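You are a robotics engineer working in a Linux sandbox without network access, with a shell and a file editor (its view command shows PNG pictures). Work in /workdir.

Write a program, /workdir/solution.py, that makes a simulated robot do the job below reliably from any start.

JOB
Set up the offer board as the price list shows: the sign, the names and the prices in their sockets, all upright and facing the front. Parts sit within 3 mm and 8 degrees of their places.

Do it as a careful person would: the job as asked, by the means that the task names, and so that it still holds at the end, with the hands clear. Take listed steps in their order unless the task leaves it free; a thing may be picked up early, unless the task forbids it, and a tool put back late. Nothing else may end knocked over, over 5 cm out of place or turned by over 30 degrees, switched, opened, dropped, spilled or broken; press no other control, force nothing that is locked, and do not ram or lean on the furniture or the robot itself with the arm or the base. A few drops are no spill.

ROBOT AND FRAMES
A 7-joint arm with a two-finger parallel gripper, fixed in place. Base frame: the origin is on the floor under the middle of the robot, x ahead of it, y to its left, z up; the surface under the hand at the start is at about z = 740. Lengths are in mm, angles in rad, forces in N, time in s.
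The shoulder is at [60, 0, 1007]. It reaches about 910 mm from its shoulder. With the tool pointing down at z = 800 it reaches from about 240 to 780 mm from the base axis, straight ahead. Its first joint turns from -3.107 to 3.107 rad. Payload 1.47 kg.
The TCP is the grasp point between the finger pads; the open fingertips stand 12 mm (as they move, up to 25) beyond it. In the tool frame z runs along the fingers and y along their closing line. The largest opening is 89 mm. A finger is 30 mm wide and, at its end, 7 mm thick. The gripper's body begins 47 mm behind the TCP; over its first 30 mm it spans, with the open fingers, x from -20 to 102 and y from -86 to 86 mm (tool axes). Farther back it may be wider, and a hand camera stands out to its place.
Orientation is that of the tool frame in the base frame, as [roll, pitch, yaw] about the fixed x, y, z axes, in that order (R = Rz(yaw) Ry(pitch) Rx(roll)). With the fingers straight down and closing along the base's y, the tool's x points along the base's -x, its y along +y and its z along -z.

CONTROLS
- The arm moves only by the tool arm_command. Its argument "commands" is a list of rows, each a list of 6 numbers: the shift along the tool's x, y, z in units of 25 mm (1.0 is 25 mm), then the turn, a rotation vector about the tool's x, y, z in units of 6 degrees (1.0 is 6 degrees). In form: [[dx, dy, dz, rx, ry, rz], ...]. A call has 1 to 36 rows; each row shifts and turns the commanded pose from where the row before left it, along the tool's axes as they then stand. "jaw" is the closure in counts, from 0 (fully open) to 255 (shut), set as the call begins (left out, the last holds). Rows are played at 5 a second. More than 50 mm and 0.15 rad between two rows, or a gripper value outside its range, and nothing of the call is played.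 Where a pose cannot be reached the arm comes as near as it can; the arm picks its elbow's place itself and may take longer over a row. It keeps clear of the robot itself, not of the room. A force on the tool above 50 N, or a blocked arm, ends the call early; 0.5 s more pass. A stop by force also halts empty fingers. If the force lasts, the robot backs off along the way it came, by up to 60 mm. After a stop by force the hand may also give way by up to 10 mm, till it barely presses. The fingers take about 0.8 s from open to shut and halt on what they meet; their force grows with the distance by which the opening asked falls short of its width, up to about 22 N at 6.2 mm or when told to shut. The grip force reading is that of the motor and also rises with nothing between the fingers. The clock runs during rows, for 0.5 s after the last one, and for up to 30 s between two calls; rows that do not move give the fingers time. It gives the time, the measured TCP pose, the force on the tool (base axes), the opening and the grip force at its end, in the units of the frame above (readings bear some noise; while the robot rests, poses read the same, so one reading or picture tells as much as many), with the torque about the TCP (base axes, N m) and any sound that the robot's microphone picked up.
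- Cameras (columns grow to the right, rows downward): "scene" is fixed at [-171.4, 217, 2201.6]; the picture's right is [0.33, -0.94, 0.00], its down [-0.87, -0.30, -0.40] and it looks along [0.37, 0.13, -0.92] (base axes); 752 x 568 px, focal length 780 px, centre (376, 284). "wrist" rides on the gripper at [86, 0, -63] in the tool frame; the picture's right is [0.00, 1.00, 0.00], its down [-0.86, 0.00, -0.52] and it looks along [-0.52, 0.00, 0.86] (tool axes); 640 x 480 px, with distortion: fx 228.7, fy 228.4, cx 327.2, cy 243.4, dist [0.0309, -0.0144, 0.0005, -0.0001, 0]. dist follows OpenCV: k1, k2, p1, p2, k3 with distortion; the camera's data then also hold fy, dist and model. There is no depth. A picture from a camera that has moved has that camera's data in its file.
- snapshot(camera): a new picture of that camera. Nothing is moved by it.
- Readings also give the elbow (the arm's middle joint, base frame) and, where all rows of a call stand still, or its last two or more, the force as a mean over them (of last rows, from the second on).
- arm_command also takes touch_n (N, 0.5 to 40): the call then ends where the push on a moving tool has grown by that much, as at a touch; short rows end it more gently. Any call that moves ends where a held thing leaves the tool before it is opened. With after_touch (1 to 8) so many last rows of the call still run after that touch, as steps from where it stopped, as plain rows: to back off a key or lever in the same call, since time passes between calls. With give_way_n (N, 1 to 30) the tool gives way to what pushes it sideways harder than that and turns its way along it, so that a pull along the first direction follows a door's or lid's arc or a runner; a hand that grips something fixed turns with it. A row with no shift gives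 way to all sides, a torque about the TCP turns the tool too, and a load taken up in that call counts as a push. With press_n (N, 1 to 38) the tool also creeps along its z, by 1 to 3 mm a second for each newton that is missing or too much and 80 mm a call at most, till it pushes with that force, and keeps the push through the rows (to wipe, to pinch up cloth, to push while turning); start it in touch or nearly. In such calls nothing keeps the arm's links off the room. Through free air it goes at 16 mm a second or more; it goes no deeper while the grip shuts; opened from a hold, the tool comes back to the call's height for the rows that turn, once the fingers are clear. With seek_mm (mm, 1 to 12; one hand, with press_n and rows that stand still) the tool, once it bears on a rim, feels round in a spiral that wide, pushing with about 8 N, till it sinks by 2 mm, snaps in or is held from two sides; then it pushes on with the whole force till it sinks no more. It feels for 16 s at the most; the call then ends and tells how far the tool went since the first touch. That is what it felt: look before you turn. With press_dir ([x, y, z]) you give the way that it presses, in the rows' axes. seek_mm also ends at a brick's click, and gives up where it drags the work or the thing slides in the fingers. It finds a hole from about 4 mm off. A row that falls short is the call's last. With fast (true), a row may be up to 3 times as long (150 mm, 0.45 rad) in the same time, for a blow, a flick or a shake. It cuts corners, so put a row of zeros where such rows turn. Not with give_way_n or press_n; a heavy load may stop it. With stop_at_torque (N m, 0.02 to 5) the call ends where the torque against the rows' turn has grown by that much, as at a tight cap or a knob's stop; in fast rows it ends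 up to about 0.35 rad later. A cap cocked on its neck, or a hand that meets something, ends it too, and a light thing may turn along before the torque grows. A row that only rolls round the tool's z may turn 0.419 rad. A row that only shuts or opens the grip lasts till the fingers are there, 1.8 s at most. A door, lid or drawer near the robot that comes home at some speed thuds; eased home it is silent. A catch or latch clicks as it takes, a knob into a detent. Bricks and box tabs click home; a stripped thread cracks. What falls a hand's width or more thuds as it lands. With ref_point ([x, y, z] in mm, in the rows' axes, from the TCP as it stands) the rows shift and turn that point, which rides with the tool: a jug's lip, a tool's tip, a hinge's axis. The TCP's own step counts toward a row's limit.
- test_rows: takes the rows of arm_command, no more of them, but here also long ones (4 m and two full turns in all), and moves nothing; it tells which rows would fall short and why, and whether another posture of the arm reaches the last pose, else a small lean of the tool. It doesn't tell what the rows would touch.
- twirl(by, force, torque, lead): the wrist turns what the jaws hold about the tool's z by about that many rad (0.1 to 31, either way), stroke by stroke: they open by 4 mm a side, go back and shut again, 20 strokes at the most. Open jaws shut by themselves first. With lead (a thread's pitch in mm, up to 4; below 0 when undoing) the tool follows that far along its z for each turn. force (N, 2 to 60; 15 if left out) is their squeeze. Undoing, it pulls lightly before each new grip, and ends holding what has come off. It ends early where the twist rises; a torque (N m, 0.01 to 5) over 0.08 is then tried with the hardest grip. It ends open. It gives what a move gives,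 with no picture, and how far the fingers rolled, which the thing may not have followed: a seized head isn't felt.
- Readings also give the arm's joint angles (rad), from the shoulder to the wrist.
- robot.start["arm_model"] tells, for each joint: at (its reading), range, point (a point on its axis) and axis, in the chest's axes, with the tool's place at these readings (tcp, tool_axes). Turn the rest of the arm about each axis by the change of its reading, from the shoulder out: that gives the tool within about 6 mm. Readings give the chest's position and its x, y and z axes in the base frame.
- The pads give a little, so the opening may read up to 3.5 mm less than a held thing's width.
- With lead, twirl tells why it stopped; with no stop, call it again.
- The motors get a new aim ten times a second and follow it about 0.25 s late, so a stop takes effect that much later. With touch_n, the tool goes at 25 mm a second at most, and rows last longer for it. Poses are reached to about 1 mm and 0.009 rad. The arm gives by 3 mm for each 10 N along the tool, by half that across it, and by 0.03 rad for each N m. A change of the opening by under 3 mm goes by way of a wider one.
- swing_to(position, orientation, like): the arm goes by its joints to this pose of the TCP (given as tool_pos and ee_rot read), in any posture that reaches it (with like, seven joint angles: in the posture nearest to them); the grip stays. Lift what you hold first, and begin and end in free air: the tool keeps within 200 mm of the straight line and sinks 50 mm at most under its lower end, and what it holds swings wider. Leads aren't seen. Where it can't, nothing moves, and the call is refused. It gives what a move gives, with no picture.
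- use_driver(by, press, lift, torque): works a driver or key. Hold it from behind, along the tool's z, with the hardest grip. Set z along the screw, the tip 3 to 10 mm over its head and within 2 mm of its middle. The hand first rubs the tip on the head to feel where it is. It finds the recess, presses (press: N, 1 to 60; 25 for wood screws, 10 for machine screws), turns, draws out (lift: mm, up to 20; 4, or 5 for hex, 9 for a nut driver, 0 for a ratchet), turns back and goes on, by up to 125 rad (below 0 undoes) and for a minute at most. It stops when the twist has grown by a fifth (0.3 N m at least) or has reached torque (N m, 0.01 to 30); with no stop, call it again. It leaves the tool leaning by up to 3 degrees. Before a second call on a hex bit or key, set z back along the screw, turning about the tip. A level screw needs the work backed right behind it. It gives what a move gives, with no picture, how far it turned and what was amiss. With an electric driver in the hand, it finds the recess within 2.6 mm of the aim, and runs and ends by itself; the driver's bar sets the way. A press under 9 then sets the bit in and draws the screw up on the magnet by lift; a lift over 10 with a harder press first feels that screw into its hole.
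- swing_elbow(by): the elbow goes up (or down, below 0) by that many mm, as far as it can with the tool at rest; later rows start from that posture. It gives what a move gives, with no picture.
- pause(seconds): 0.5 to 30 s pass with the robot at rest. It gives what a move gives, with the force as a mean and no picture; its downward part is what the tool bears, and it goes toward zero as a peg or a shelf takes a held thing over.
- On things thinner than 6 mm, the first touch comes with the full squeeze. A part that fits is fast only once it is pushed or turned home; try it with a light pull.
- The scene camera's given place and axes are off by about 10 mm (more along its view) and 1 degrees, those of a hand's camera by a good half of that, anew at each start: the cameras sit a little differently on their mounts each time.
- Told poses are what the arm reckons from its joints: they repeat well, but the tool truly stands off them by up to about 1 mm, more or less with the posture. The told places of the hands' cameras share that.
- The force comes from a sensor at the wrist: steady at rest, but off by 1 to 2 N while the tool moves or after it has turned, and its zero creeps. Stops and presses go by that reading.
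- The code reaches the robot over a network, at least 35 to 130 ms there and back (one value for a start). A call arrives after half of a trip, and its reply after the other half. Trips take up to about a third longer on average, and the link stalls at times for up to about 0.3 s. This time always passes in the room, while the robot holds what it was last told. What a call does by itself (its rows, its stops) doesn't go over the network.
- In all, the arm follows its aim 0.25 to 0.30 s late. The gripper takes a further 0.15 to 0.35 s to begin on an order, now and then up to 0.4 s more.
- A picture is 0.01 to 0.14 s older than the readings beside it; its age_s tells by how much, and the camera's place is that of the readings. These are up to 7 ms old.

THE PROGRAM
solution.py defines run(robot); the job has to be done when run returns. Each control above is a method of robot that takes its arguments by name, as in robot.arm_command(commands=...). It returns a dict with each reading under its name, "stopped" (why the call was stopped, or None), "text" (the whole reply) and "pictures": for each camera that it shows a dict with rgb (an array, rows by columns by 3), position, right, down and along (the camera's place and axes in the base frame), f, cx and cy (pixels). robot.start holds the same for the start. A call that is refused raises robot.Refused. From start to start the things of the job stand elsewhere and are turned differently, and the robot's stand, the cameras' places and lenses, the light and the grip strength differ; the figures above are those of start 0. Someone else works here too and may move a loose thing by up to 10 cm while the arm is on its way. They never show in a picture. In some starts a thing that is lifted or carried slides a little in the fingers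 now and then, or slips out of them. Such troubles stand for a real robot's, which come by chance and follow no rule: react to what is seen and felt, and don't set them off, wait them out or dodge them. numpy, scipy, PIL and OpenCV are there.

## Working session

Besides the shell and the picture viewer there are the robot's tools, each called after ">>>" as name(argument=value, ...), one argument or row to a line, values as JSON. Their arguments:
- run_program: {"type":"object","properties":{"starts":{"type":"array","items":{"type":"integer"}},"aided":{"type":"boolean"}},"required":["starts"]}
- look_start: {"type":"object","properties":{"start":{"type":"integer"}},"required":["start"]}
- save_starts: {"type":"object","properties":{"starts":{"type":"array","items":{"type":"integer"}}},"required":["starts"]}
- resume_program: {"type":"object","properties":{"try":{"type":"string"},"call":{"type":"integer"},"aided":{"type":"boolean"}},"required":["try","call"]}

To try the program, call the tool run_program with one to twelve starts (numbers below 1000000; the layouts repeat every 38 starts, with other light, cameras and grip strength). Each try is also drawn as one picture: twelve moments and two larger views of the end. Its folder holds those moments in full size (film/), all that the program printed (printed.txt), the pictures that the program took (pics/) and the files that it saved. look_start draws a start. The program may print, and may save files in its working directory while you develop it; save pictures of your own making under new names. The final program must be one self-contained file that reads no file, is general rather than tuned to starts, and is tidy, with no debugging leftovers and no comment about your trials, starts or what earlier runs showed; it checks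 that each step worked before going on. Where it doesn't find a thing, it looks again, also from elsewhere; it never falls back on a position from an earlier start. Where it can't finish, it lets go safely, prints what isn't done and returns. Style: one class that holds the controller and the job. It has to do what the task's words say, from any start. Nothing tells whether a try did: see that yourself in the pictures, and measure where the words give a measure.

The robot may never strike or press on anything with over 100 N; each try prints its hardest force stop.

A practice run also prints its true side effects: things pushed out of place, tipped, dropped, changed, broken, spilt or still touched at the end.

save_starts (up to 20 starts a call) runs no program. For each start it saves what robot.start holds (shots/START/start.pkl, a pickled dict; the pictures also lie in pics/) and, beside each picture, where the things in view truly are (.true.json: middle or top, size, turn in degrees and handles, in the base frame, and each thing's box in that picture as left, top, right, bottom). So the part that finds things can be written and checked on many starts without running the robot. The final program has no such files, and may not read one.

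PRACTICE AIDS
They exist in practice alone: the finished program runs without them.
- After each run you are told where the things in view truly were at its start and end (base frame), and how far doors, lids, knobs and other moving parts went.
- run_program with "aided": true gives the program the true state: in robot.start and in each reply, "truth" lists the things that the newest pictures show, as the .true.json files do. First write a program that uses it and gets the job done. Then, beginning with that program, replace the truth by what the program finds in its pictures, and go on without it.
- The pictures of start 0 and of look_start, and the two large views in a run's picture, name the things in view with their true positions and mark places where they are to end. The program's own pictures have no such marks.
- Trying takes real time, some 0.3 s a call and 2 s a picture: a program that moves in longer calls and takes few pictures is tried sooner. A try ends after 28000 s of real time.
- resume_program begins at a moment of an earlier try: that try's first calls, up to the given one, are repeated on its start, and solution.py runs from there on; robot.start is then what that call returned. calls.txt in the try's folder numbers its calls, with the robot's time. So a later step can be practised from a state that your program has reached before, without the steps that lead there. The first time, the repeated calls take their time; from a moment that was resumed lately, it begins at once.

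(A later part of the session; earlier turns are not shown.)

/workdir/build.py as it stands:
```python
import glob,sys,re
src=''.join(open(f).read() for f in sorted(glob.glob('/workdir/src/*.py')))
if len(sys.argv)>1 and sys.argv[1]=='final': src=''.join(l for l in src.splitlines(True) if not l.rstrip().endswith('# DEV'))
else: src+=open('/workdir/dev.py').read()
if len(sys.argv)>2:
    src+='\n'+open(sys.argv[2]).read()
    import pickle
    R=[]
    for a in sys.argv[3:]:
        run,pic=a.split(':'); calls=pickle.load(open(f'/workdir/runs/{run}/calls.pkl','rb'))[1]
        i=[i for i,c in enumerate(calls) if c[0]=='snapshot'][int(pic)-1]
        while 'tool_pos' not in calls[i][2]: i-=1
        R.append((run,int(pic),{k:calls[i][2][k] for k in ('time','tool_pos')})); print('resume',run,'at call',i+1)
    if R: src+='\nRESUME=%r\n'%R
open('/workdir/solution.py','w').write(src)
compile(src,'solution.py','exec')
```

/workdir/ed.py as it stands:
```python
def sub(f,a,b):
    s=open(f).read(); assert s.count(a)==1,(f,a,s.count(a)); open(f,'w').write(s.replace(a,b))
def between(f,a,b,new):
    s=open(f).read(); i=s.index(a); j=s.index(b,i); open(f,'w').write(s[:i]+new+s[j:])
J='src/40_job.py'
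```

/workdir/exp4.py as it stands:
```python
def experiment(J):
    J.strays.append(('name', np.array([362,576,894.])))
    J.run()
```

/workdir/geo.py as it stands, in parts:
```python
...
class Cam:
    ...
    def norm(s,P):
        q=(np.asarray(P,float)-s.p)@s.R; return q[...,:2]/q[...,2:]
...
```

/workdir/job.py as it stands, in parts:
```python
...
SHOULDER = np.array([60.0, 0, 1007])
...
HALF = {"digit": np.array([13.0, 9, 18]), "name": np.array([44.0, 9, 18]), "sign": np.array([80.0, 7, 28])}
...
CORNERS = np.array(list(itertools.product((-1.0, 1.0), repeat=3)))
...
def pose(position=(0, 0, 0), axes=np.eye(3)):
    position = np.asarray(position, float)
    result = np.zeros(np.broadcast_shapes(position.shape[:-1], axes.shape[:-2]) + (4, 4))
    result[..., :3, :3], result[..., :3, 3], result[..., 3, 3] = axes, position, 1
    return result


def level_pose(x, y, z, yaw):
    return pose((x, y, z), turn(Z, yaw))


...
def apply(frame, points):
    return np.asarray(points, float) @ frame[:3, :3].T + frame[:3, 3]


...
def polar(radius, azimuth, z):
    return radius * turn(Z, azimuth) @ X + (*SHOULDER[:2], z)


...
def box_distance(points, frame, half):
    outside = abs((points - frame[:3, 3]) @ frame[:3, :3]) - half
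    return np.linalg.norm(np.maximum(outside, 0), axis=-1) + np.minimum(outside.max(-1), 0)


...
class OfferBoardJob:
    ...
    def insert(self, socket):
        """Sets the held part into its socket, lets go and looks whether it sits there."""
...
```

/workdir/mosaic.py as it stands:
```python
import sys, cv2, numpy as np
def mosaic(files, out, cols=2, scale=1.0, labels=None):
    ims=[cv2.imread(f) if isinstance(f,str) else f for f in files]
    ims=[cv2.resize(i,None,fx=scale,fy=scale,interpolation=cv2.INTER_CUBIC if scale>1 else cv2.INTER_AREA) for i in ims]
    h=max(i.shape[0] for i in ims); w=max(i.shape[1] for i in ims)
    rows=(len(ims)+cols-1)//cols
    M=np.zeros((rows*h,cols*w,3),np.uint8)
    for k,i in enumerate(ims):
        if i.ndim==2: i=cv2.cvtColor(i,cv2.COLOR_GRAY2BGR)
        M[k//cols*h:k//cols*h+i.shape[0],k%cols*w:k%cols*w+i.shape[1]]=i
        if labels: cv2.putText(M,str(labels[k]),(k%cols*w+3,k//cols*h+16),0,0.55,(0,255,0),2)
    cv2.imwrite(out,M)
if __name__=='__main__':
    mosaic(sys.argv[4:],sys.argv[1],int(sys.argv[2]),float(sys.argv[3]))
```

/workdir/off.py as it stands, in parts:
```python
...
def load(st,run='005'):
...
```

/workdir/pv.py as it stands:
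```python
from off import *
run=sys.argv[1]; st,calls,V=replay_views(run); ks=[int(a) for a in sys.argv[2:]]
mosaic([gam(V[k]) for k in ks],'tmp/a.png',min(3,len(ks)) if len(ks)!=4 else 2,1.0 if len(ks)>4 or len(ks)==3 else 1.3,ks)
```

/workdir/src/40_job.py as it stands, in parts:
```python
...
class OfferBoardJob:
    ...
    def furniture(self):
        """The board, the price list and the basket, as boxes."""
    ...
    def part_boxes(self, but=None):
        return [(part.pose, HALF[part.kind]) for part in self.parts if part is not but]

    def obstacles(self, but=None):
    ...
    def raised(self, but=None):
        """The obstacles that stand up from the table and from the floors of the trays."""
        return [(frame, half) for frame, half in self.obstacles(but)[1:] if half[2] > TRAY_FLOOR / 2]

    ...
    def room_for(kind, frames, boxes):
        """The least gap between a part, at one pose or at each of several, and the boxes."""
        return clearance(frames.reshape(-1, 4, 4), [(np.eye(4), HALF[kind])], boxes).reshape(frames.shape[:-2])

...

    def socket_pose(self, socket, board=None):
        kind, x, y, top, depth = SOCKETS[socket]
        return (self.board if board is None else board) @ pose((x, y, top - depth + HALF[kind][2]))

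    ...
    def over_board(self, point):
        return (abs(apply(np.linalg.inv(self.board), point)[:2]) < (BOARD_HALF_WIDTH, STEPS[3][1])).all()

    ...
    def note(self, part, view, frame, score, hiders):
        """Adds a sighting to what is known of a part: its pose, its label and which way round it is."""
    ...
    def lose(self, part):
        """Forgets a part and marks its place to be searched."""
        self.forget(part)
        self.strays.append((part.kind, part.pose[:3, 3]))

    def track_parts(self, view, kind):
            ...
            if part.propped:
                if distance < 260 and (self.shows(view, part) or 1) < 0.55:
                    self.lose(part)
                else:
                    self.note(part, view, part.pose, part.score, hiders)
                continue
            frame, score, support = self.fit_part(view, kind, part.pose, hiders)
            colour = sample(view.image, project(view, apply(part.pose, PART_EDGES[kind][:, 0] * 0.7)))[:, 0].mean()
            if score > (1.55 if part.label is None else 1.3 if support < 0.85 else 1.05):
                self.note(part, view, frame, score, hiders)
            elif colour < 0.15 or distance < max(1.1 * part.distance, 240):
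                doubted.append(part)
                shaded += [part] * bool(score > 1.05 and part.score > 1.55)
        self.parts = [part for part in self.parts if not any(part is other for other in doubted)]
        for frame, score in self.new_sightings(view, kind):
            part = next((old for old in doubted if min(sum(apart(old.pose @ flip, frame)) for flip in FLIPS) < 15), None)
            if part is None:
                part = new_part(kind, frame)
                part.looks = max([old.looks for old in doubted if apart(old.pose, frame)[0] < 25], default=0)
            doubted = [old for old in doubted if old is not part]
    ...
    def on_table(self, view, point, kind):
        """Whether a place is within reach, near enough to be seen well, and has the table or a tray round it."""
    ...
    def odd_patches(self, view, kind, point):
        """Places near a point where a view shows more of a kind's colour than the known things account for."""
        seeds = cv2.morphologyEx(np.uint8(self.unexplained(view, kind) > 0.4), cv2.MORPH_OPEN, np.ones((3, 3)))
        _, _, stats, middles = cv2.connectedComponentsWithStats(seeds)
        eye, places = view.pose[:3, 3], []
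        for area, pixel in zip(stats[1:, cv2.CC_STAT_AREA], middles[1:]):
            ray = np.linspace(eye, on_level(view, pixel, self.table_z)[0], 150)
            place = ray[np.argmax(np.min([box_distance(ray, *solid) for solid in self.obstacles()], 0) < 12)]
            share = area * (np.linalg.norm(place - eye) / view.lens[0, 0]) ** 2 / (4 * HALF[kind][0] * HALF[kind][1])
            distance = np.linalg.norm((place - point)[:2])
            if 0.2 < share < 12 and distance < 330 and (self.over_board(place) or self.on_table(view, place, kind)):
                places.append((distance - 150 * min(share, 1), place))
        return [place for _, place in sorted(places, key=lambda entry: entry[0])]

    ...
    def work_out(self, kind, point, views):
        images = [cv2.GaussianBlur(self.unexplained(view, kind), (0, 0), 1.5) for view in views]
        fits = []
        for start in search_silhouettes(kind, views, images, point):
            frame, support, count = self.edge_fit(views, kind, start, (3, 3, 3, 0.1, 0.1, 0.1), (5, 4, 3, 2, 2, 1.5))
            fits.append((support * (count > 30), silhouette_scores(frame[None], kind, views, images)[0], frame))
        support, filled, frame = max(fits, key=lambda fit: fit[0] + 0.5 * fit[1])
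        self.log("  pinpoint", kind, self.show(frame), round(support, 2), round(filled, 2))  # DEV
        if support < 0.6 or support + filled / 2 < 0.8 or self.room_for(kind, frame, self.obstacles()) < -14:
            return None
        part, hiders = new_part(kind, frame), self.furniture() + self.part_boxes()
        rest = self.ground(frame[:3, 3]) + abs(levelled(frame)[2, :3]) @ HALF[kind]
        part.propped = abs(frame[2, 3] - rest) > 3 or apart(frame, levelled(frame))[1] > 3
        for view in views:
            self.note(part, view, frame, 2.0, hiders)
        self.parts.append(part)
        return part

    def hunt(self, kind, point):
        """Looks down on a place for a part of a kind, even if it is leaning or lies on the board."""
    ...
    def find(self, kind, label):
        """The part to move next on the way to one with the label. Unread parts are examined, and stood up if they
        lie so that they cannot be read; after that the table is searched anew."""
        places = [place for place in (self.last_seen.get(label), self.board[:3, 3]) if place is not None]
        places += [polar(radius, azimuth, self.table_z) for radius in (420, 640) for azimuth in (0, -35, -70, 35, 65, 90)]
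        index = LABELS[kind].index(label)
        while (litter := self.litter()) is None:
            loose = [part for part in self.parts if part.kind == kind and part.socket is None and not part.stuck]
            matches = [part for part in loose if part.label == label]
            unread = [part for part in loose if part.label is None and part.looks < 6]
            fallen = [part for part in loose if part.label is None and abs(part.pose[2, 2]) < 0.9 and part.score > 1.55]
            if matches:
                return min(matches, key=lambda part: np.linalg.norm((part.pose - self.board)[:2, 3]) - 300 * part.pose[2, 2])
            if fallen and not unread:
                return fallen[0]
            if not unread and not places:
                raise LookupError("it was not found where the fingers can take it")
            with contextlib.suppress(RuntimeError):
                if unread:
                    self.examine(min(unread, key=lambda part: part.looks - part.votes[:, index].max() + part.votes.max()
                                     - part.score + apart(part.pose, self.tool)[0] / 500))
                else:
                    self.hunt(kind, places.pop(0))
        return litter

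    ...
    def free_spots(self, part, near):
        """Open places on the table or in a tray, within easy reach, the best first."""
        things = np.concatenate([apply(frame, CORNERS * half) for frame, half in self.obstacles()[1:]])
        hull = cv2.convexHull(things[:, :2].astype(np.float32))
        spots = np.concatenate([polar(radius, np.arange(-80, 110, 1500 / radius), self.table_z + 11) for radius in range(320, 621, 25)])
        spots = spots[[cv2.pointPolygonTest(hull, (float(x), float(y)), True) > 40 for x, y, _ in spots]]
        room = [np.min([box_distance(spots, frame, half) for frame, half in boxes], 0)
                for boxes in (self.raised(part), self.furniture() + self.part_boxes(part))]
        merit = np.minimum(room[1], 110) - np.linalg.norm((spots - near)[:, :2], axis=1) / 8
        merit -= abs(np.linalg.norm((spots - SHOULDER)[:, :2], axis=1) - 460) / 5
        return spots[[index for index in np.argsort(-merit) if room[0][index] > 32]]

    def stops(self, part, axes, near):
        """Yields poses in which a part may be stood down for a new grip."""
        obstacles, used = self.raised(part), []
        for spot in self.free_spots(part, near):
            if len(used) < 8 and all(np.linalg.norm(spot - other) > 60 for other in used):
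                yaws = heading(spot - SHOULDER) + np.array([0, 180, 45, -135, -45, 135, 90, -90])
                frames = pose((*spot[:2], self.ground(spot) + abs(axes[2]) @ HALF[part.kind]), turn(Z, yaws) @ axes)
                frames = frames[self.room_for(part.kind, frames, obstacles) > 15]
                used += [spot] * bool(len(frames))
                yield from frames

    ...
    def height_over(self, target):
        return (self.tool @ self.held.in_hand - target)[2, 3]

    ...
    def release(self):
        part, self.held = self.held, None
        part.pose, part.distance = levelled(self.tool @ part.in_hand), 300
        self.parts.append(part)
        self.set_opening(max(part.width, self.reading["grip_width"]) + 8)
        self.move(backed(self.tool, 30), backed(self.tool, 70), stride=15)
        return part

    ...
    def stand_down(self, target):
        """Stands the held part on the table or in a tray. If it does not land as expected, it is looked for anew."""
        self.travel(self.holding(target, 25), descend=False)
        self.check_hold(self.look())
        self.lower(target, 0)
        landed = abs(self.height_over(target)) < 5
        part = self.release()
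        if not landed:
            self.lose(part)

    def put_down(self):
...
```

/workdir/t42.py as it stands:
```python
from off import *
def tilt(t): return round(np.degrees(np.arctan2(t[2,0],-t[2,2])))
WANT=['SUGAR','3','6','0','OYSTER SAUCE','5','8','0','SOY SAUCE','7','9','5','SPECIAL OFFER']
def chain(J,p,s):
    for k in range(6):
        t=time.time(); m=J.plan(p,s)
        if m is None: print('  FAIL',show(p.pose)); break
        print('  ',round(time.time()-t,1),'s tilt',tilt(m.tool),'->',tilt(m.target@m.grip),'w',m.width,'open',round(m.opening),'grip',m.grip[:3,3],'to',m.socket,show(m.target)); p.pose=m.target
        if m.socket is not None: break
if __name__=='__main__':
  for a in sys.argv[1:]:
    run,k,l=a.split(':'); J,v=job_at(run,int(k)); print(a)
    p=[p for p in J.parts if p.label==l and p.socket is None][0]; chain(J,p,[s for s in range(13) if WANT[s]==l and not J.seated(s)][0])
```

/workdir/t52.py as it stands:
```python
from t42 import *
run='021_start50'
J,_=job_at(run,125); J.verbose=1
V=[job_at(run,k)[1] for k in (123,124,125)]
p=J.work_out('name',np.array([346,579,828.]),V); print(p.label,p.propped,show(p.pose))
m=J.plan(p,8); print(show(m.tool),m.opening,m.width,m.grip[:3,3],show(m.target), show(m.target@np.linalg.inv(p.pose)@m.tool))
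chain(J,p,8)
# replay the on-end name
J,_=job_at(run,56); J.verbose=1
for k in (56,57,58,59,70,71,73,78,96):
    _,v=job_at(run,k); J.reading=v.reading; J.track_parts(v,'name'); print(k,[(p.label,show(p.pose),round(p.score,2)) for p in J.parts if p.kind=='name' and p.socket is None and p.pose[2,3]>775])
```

View /workdir/runs/022_start50/film.png

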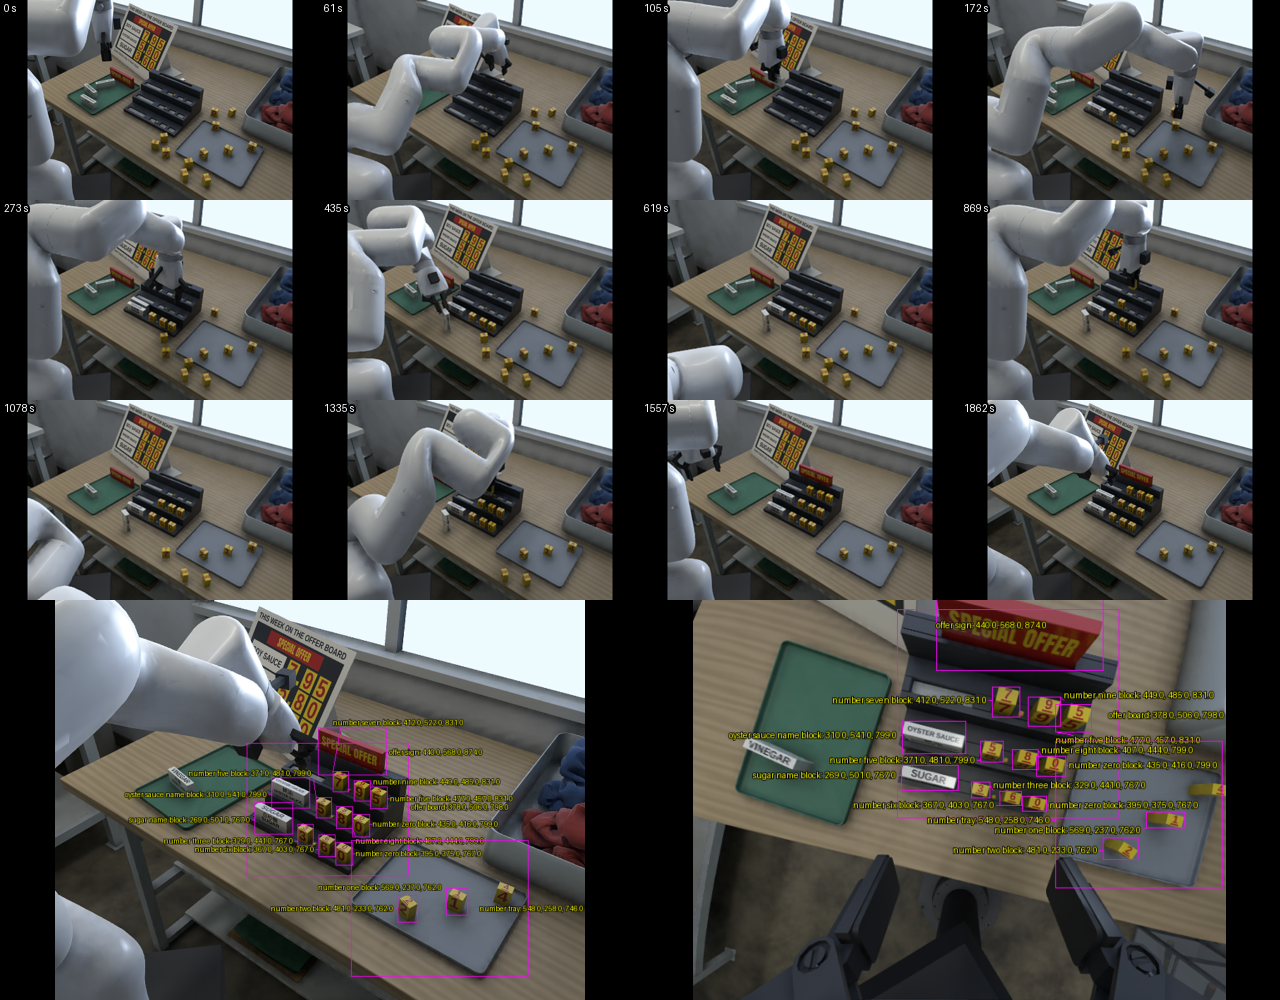

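```bash
cd /workdir && cat truths.py | head -30; python - <<'EOF'
import sys; sys.path.insert(0,'/workdir')
from off import *
import glob,json
P=[];B=[]
for d in sorted(glob.glob('shots/*')):
    T={}
    for f in glob.glob(d+'/pics/*.true.json')+glob.glob(d+'/*.true.json'):
        j=json.load(open(f)); j=j if isinstance(j,list) else j.get('things',j)
        for t in j: T[(t['name'],tuple(t['centre']))]=t
    b=[t for t in T.values() if t['name']=='offer board']
    if not b: continue
    b=b[0]; F=np.linalg.inv(level_pose(*b['centre'][:2],0,b['yaw']))
    B.append((*apply(F,[60,0,0])[:2],))
    for t in T.values():
        if 'block' in t['name'] or 'sign' in t['name']: P.append(apply(F,t['centre'])[:2])
P=np.array(P);B=np.array(B); print(len(B),P.min(0),P.max(0),B.min(0),B.max(0))
im=np.full((700,1200,3),255,np.uint8)
for p in P: cv2.circle(im,(int(600+p[0]*.8),int(200-p[1]*.8)),2,(0,0,200),-1)
for p in B: cv2.circle(im,(int(600+p[0]*.8),int(200-p[1]*.8)),4,(200,0,0),-1)
cv2.rectangle(im,(600-104,200-81),(600+104,200+81),(0,0,0))
cv2.imwrite('tmp/b.png',im)
EOF
python pv.py 022_start50 6 7 8 19 32 34
```

```text
import json, pickle, numpy as np
def truth(s):
    out=[]
    for c in ('scene','wrist'):
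        for t in json.load(open(f'shots/{s}/pics/000_{c}.true.json'))['things']:
            if not any(o['name']==t['name'] and o['centre']==t['centre'] for o in out): out.append(t)
    return out
def start(s): return pickle.load(open(f'shots/{s}/start.pkl','rb'))
38 [-451.94 -573.26] [570.82 578.69] [-633.09 -616.49] [678.75 252.76]
```

View /workdir/tmp/b.png

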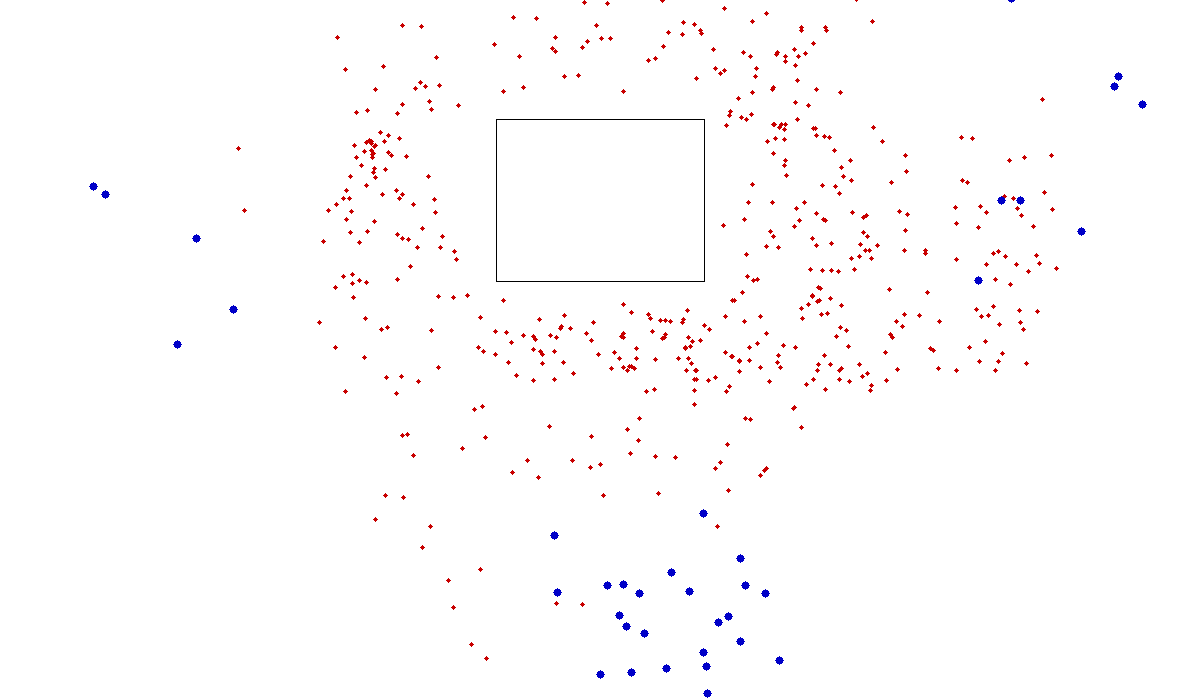

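View /workdir/tmp/a.png

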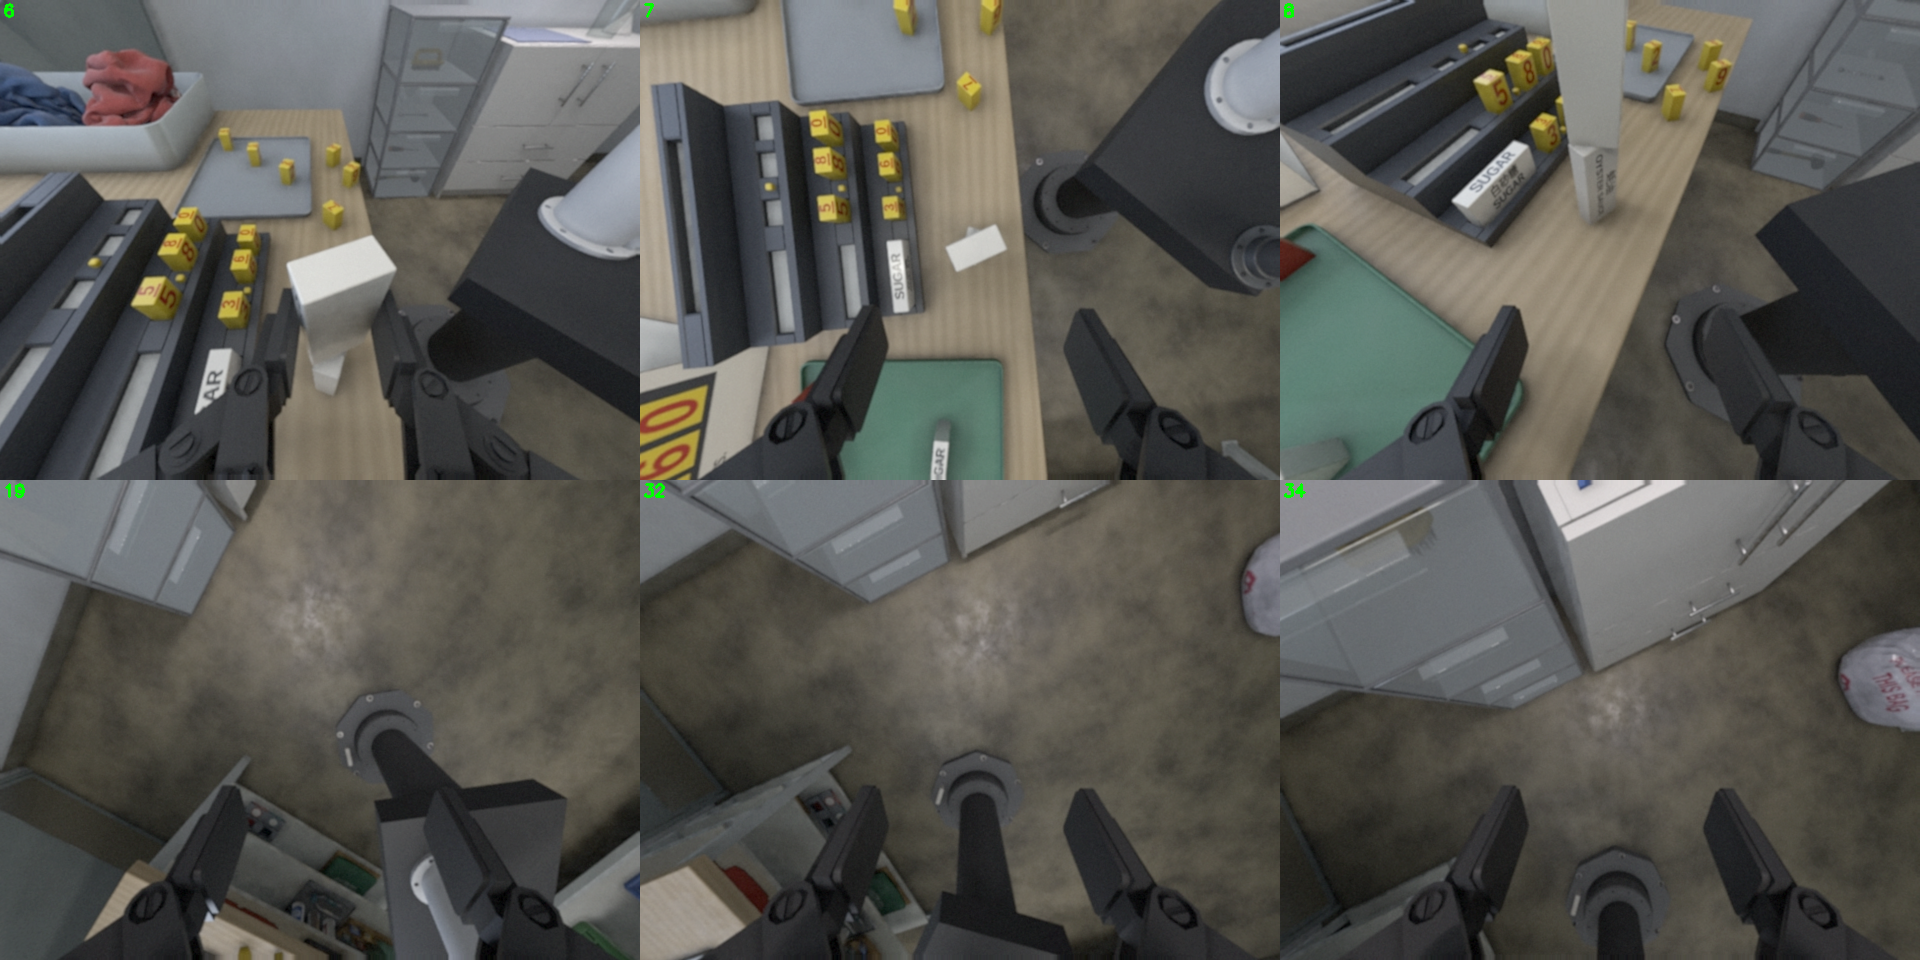

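```bash
cd /workdir && cat > e_.py <<'EOF'
from ed import *
sub(J,'''            if score > (1.55 if part.label is None else 1.3 if support < 0.85 else 1.05):
                self.note(part, view, frame, score, hiders)
            elif colour < 0.15 or distance < max(1.1 * part.distance, 240):
''','''            telling = colour < 0.15 or distance < max(1.1 * part.distance, 240)
            fair = score > (1.05 if support > 0.85 and part.label else 1.3)
            if fair:
                self.note(part, view, frame, score, hiders)
            if telling and not (score > 1.55 or fair and part.label):
''')
sub(J,'''        if support < 0.6 or support + filled / 2 < 0.8 or self.room_for(kind, frame, self.obstacles()) < -14:
''','''        if support < 0.6 or self.room_for(kind, frame, self.obstacles()) < -14:
''')
sub(J,'''            self.note(part, view, frame, 2.0, hiders)
        self.parts.append(part)
''','''            self.note(part, view, frame, 2.0, hiders)
        if part.label is None and support + filled / 2 < 0.8:
            return None
        self.parts.append(part)
''')
sub(J,'''    def socket_pose(self, socket, board=None):
''','''    def inland(self, points):
        """How far places lie inside the outline of all the known things, and so surely on the table."""
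        things = np.concatenate([apply(frame, CORNERS * half) for frame, half in self.obstacles()[1:]])
        hull = cv2.convexHull(things[:, :2].astype(np.float32))
        return np.array([cv2.pointPolygonTest(hull, (float(x), float(y)), True) for x, y, _ in points])

    def socket_pose(self, socket, board=None):
''')
between(J,'''        things = np.concatenate([apply(frame, CORNERS * half) for frame, half in self.obstacles()[1:]])
        hull = cv2.convexHull(things[:, :2].astype(np.float32))
        spots =''','''    def stops(''','''        spots = np.concatenate([polar(radius, np.arange(-80, 110, 1500 / radius), self.table_z + 11) for radius in range(320, 621, 25)])
        unsearched, inland = [(pose(place), np.array([30, 30, 300])) for _, place in self.strays], self.inland(spots)
        room = [np.min([box_distance(spots, frame, half) for frame, half in boxes], 0)
                for boxes in (self.raised(part) + unsearched, self.furniture() + self.part_boxes(part))]
        merit = np.minimum(room[1], 110) + np.minimum(inland, 100) / 2 - np.linalg.norm((spots - near)[:, :2], axis=1) / 8
        merit -= abs(np.linalg.norm((spots - SHOULDER)[:, :2], axis=1) - 460) / 5
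        return spots[[index for index in np.argsort(-merit) if room[0][index] > 32 and inland[index] > 40]]

''')
sub(J,'''            if 0.2 < share < 12 and distance < 330 and (self.over_board(place) or self.on_table(view, place, kind)):
''','''            if 0.2 < share < 12 and distance < 330 and (self.inland([place])[0] > 0 or self.on_table(view, place, kind)):
''')
sub(J,'''        places += [polar(radius, azimuth, self.table_z) for radius in (420, 640) for azimuth in (0, -35, -70, 35, 65, 90)]
''','''        around = np.concatenate([polar(radius, [0, -35, -70, 35, 65, 90], self.table_z) for radius in (420, 640)])
        places += list(around[self.inland(around) > -120])
''')
sub(J,'''        landed = abs(self.height_over(target)) < 5
        part = self.release()
        if not landed:
            self.lose(part)
''','''        gap = abs(self.height_over(target))
        if gap > HALF[self.held.kind][2] + 5:
            self.strays += [(kind, target[:3, 3]) for kind in ("name", "digit")]
            raise RuntimeError("something is in the way where the part is to be put down")
        part = self.release()
        if gap > 5:
            self.lose(part)
''')
EOF
python e_.py && python t14.py && python t52.py && sed -n '/def track_parts/,/def new_sightings/p' src/40_job.py
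```

```text
[25630, 19044, 15344] 0.4068622589111328
25 1.3 6:(10,10) 8:(20,20) 5:(-30,-30)
22 1.5 3:(0,0 tight) 0:(0,0 w26)(-30,60 w26)(0,0) 7:(-10,-10) 9:(-30,-30)
6 1.3 SUG:(-20,70 w36 tight)(50,-40) 0:(-10,-10) 5:(0,0 w26) 0:(20,20) 7:(-20,-20) 9:(-10,-10 w26 tight)
19 9.5 SUG:(50,50 sk-28)(-10,-10) OYS:(-40,50 w36 tight)(-20,70)(-10,-10) SOY:(10,10) 9:(0,0 w26) SPE:(20,20)
7 1.6 SUG:(20,20) 0:(-20,-20 w26)(0,0) OYS:(10,10) SOY:(10,10) SPE:(20,20)
18 2.0 SUG:(-10,-10) 3:(0,0 w26) 0:(0,0 tight) OYS:(-10,-10) 8:(0,0 w26) SOY:(30,30)(10,10) SPE:(40,40)
14 1.2 0:(-40,50 w26)(0,0) 7:(-20,-20)
3 0.9 SUG:(10,10)
13 1.4 3:(10,10 w26) OYS:(-30,60 w36)(-50,40)
15 1.0 0:(-10,-10) SOY:(10,10) 5:(20,20)
21 1.8 3:(30,30 w26) 6:(10,10 w26 tight) SPE:(30,30)
28 2.8 0:(-30,-30) 5:(50,50 tight)(0,0) 0:(10,10) 5:(10,10)
32 1.1 3:(20,20) 6:(10,10) 8:(-30,-30) SOY:(0,0 tight) 9:(0,0 w26) 5:(-10,-10)
37 1.5 3:(-10,-10) 5:(-20,-20 tight) 8:(20,20 w26) SOY:(50,50) SPE:(10,10)
  pinpoint name [346 579 828|yaw -45 up 0.00 0.94 0.34] 0.96 0.29
SOY SAUCE True [346 579 828|yaw -45 up 0.00 0.94 0.34]
[331 594 847|yaw 132 up -0.34 0.14 -0.93] 54.0 36.0 [-20.88  19.4    0.  ] [542 349 789|yaw -144 up -1.00 0.00 0.00] [547 331 809|yaw 98 up 0.94 -0.00 -0.34]
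   0.7 s tilt -20 -> 70 w 36.0 open 54 grip [-20.88  19.4    0.  ] to None [542 349 789|yaw -144 up -1.00 0.00 0.00]
   0.1 s tilt 70 -> -20 w 18.0 open 36 grip [-5.13  0.   25.1 ] to 8 [350 584 831|yaw -45 up 0.00 0.00 1.00]
56 [('OYSTER SAUCE', '[224 414 785|yaw -67 up -1.00 -0.00 -0.00]', 2.0)]
57 [('OYSTER SAUCE', '[224 414 785|yaw -68 up -1.00 -0.00 -0.00]', 2.0)]
  kept name OYSTER SAUCE [224 414 785|yaw -68 up -1.00 -0.00 -0.00]
58 [('OYSTER SAUCE', '[224 414 785|yaw -68 up -1.00 -0.00 -0.00]', 2.0)]
59 [('OYSTER SAUCE', '[224 414 785|yaw -68 up -1.00 -0.00 -0.00]', 2.0)]
70 [('OYSTER SAUCE', '[224 414 785|yaw -68 up -1.00 -0.00 -0.00]', 2.0)]
71 [('OYSTER SAUCE', '[223 414 785|yaw -67 up -1.00 -0.00 -0.00]', 2.0)]
73 [('OYSTER SAUCE', '[223 414 785|yaw -67 up -1.00 -0.00 -0.00]', 2.0)]
78 [('OYSTER SAUCE', '[223 414 785|yaw -67 up -1.00 -0.00 -0.00]', 2.0)]
96 [('OYSTER SAUCE', '[224 416 785|yaw -68 up -1.00 -0.00 0.00]', 2.0)]
    def track_parts(self, view, kind):
        """Refits the loose parts of a kind, forgets those that are gone, and adds those that are new."""
        view.image = cv2.GaussianBlur(np.dstack([getattr(view.maps, kind), view.maps.bright]), (0, 0), 1.0)
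        view.plain = shade(view, PLAIN_CHANNELS[kind])
        furniture, doubted, shaded = self.furniture(), [], []
        for part in [part for part in self.parts if part.kind == kind and part.socket is None]:
            hiders = furniture + self.hiders(view, part)
            distance = np.linalg.norm((part.pose - view.pose)[:3, 3])
            if distance > 600 or self.share_in_sight(view, part.pose, kind, hiders) < 0.8:
                continue
            if part.propped:
                if distance < 260 and (self.shows(view, part) or 1) < 0.55:
                    self.lose(part)
                else:
                    self.note(part, view, part.pose, part.score, hiders)
                continue
            frame, score, support = self.fit_part(view, kind, part.pose, hiders)
            colour = sample(view.image, project(view, apply(part.pose, PART_EDGES[kind][:, 0] * 0.7)))[:, 0].mean()
            telling = colour < 0.15 or distance < max(1.1 * part.distance, 240)
            fair = score > (1.05 if support > 0.85 and part.label else 1.3)
            if fair:
                self.note(part, view, frame, score, hiders)
            if telling and not (score > 1.55 or fair and part.label):
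                doubted.append(part)
                shaded += [part] * bool(score > 1.05 and part.score > 1.55)
        self.parts = [part for part in self.parts if not any(part is other for other in doubted)]
        for frame, score in self.new_sightings(view, kind):
            part = next((old for old in doubted if min(sum(apart(old.pose @ flip, frame)) for flip in FLIPS) < 15), None)
            if part is None:
                part = new_part(kind, frame)
                part.looks = max([old.looks for old in doubted if apart(old.pose, frame)[0] < 25], default=0)
            doubted = [old for old in doubted if old is not part]
            part.distance = np.inf
            self.note(part, view, frame, score, furniture + self.hiders(view))
            self.parts.append(part)
            self.log("  new", kind, part.label, self.show(part.pose), round(score, 2), round(part.distance))  # DEV
        self.parts += [part for part in shaded if self.room_for(kind, part.pose, self.part_boxes()) > -4]
        for part in doubted:  # DEV
            self.log("  kept" if any(part is other for other in self.parts) else "  gone", kind, part.label, self.show(part.pose))  # DEV

    def new_sightings(self, view, kind):
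```

```bash
cd /workdir && python build.py exp exp4.py 021_start50:122
```

```text
resume 021_start50 at call 523
```

>>> resume_program(
  try="021_start50",
  call=523,
  aided=true,
)

```text
start 50: the program ran to its end; ended at 1285 s after 189 calls; force stops 0; side effects: none; picture: runs/023_start50/film.png
truly, at the start (base frame, mm): offer board middle [378.0, 506.0, 798.0], turned -45.0 degrees; offer sign middle [215.0, 745.0, 772.0], turned -50.0 degrees; soy sauce name block middle [137.0, 713.0, 762.0], turned -166.0 degrees; number seven block middle [354.0, 260.0, 758.0], turned -5.0 degrees; number nine block middle [397.0, 160.0, 758.0], turned -86.0 degrees; number five block middle [358.0, 331.0, 758.0], turned -178.0 degrees; oyster sauce name block middle [70.0, 585.0, 762.0], turned -46.0 degrees; number five block middle [462.0, 132.0, 758.0], turned 93.0 degrees; number eight block middle [420.0, 203.0, 758.0], turned -177.0 degrees; number zero block middle [587.0, 448.0, 758.0], turned -36.0 degrees; sugar name block middle [470.0, 676.0, 758.0], turned -161.0 degrees; number three block middle [659.0, 437.0, 758.0], turned 25.0 degrees; number six block middle [564.0, 363.0, 762.0], turned -21.0 degrees; number zero block middle [323.0, 300.0, 758.0], turned 157.0 degrees; vinegar name block middle [72.0, 665.0, 762.0], turned -56.0 degrees; name tray middle [132.0, 676.0, 746.0], turned -50.0 degrees
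truly, at the end (base frame, mm): offer board middle [378.0, 506.0, 798.0], turned -45.0 degrees; offer sign middle [441.0, 567.0, 874.0], turned -45.0 degrees; soy sauce name block middle [352.0, 583.0, 831.0], turned -45.0 degrees; number seven block middle [412.0, 522.0, 831.0], turned -45.0 degrees; number nine block middle [449.0, 485.0, 831.0], turned -45.0 degrees; number five block middle [371.0, 481.0, 799.0], turned -45.0 degrees; oyster sauce name block middle [310.0, 542.0, 799.0], turned -45.0 degrees; number five block middle [476.0, 457.0, 831.0], turned -45.0 degrees; number eight block middle [407.0, 445.0, 799.0], turned -45.0 degrees; number zero block middle [435.0, 416.0, 799.0], turned -45.0 degrees; sugar name block middle [269.0, 501.0, 767.0], turned -45.0 degrees; number three block middle [329.0, 441.0, 767.0], turned -45.0 degrees; number six block middle [367.0, 403.0, 767.0], turned -45.0 degrees; number zero block middle [395.0, 375.0, 767.0], turned -45.0 degrees; name tray middle [132.0, 676.0, 746.0], turned -50.0 degrees; vinegar name block middle [72.0, 665.0, 762.0], turned -56.0 degrees
The offer board is set up.
cpu 24 s, robot 1285 s, 37 pictures
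```

```bash
cd /workdir && python build.py
```

```text
(no output)
```

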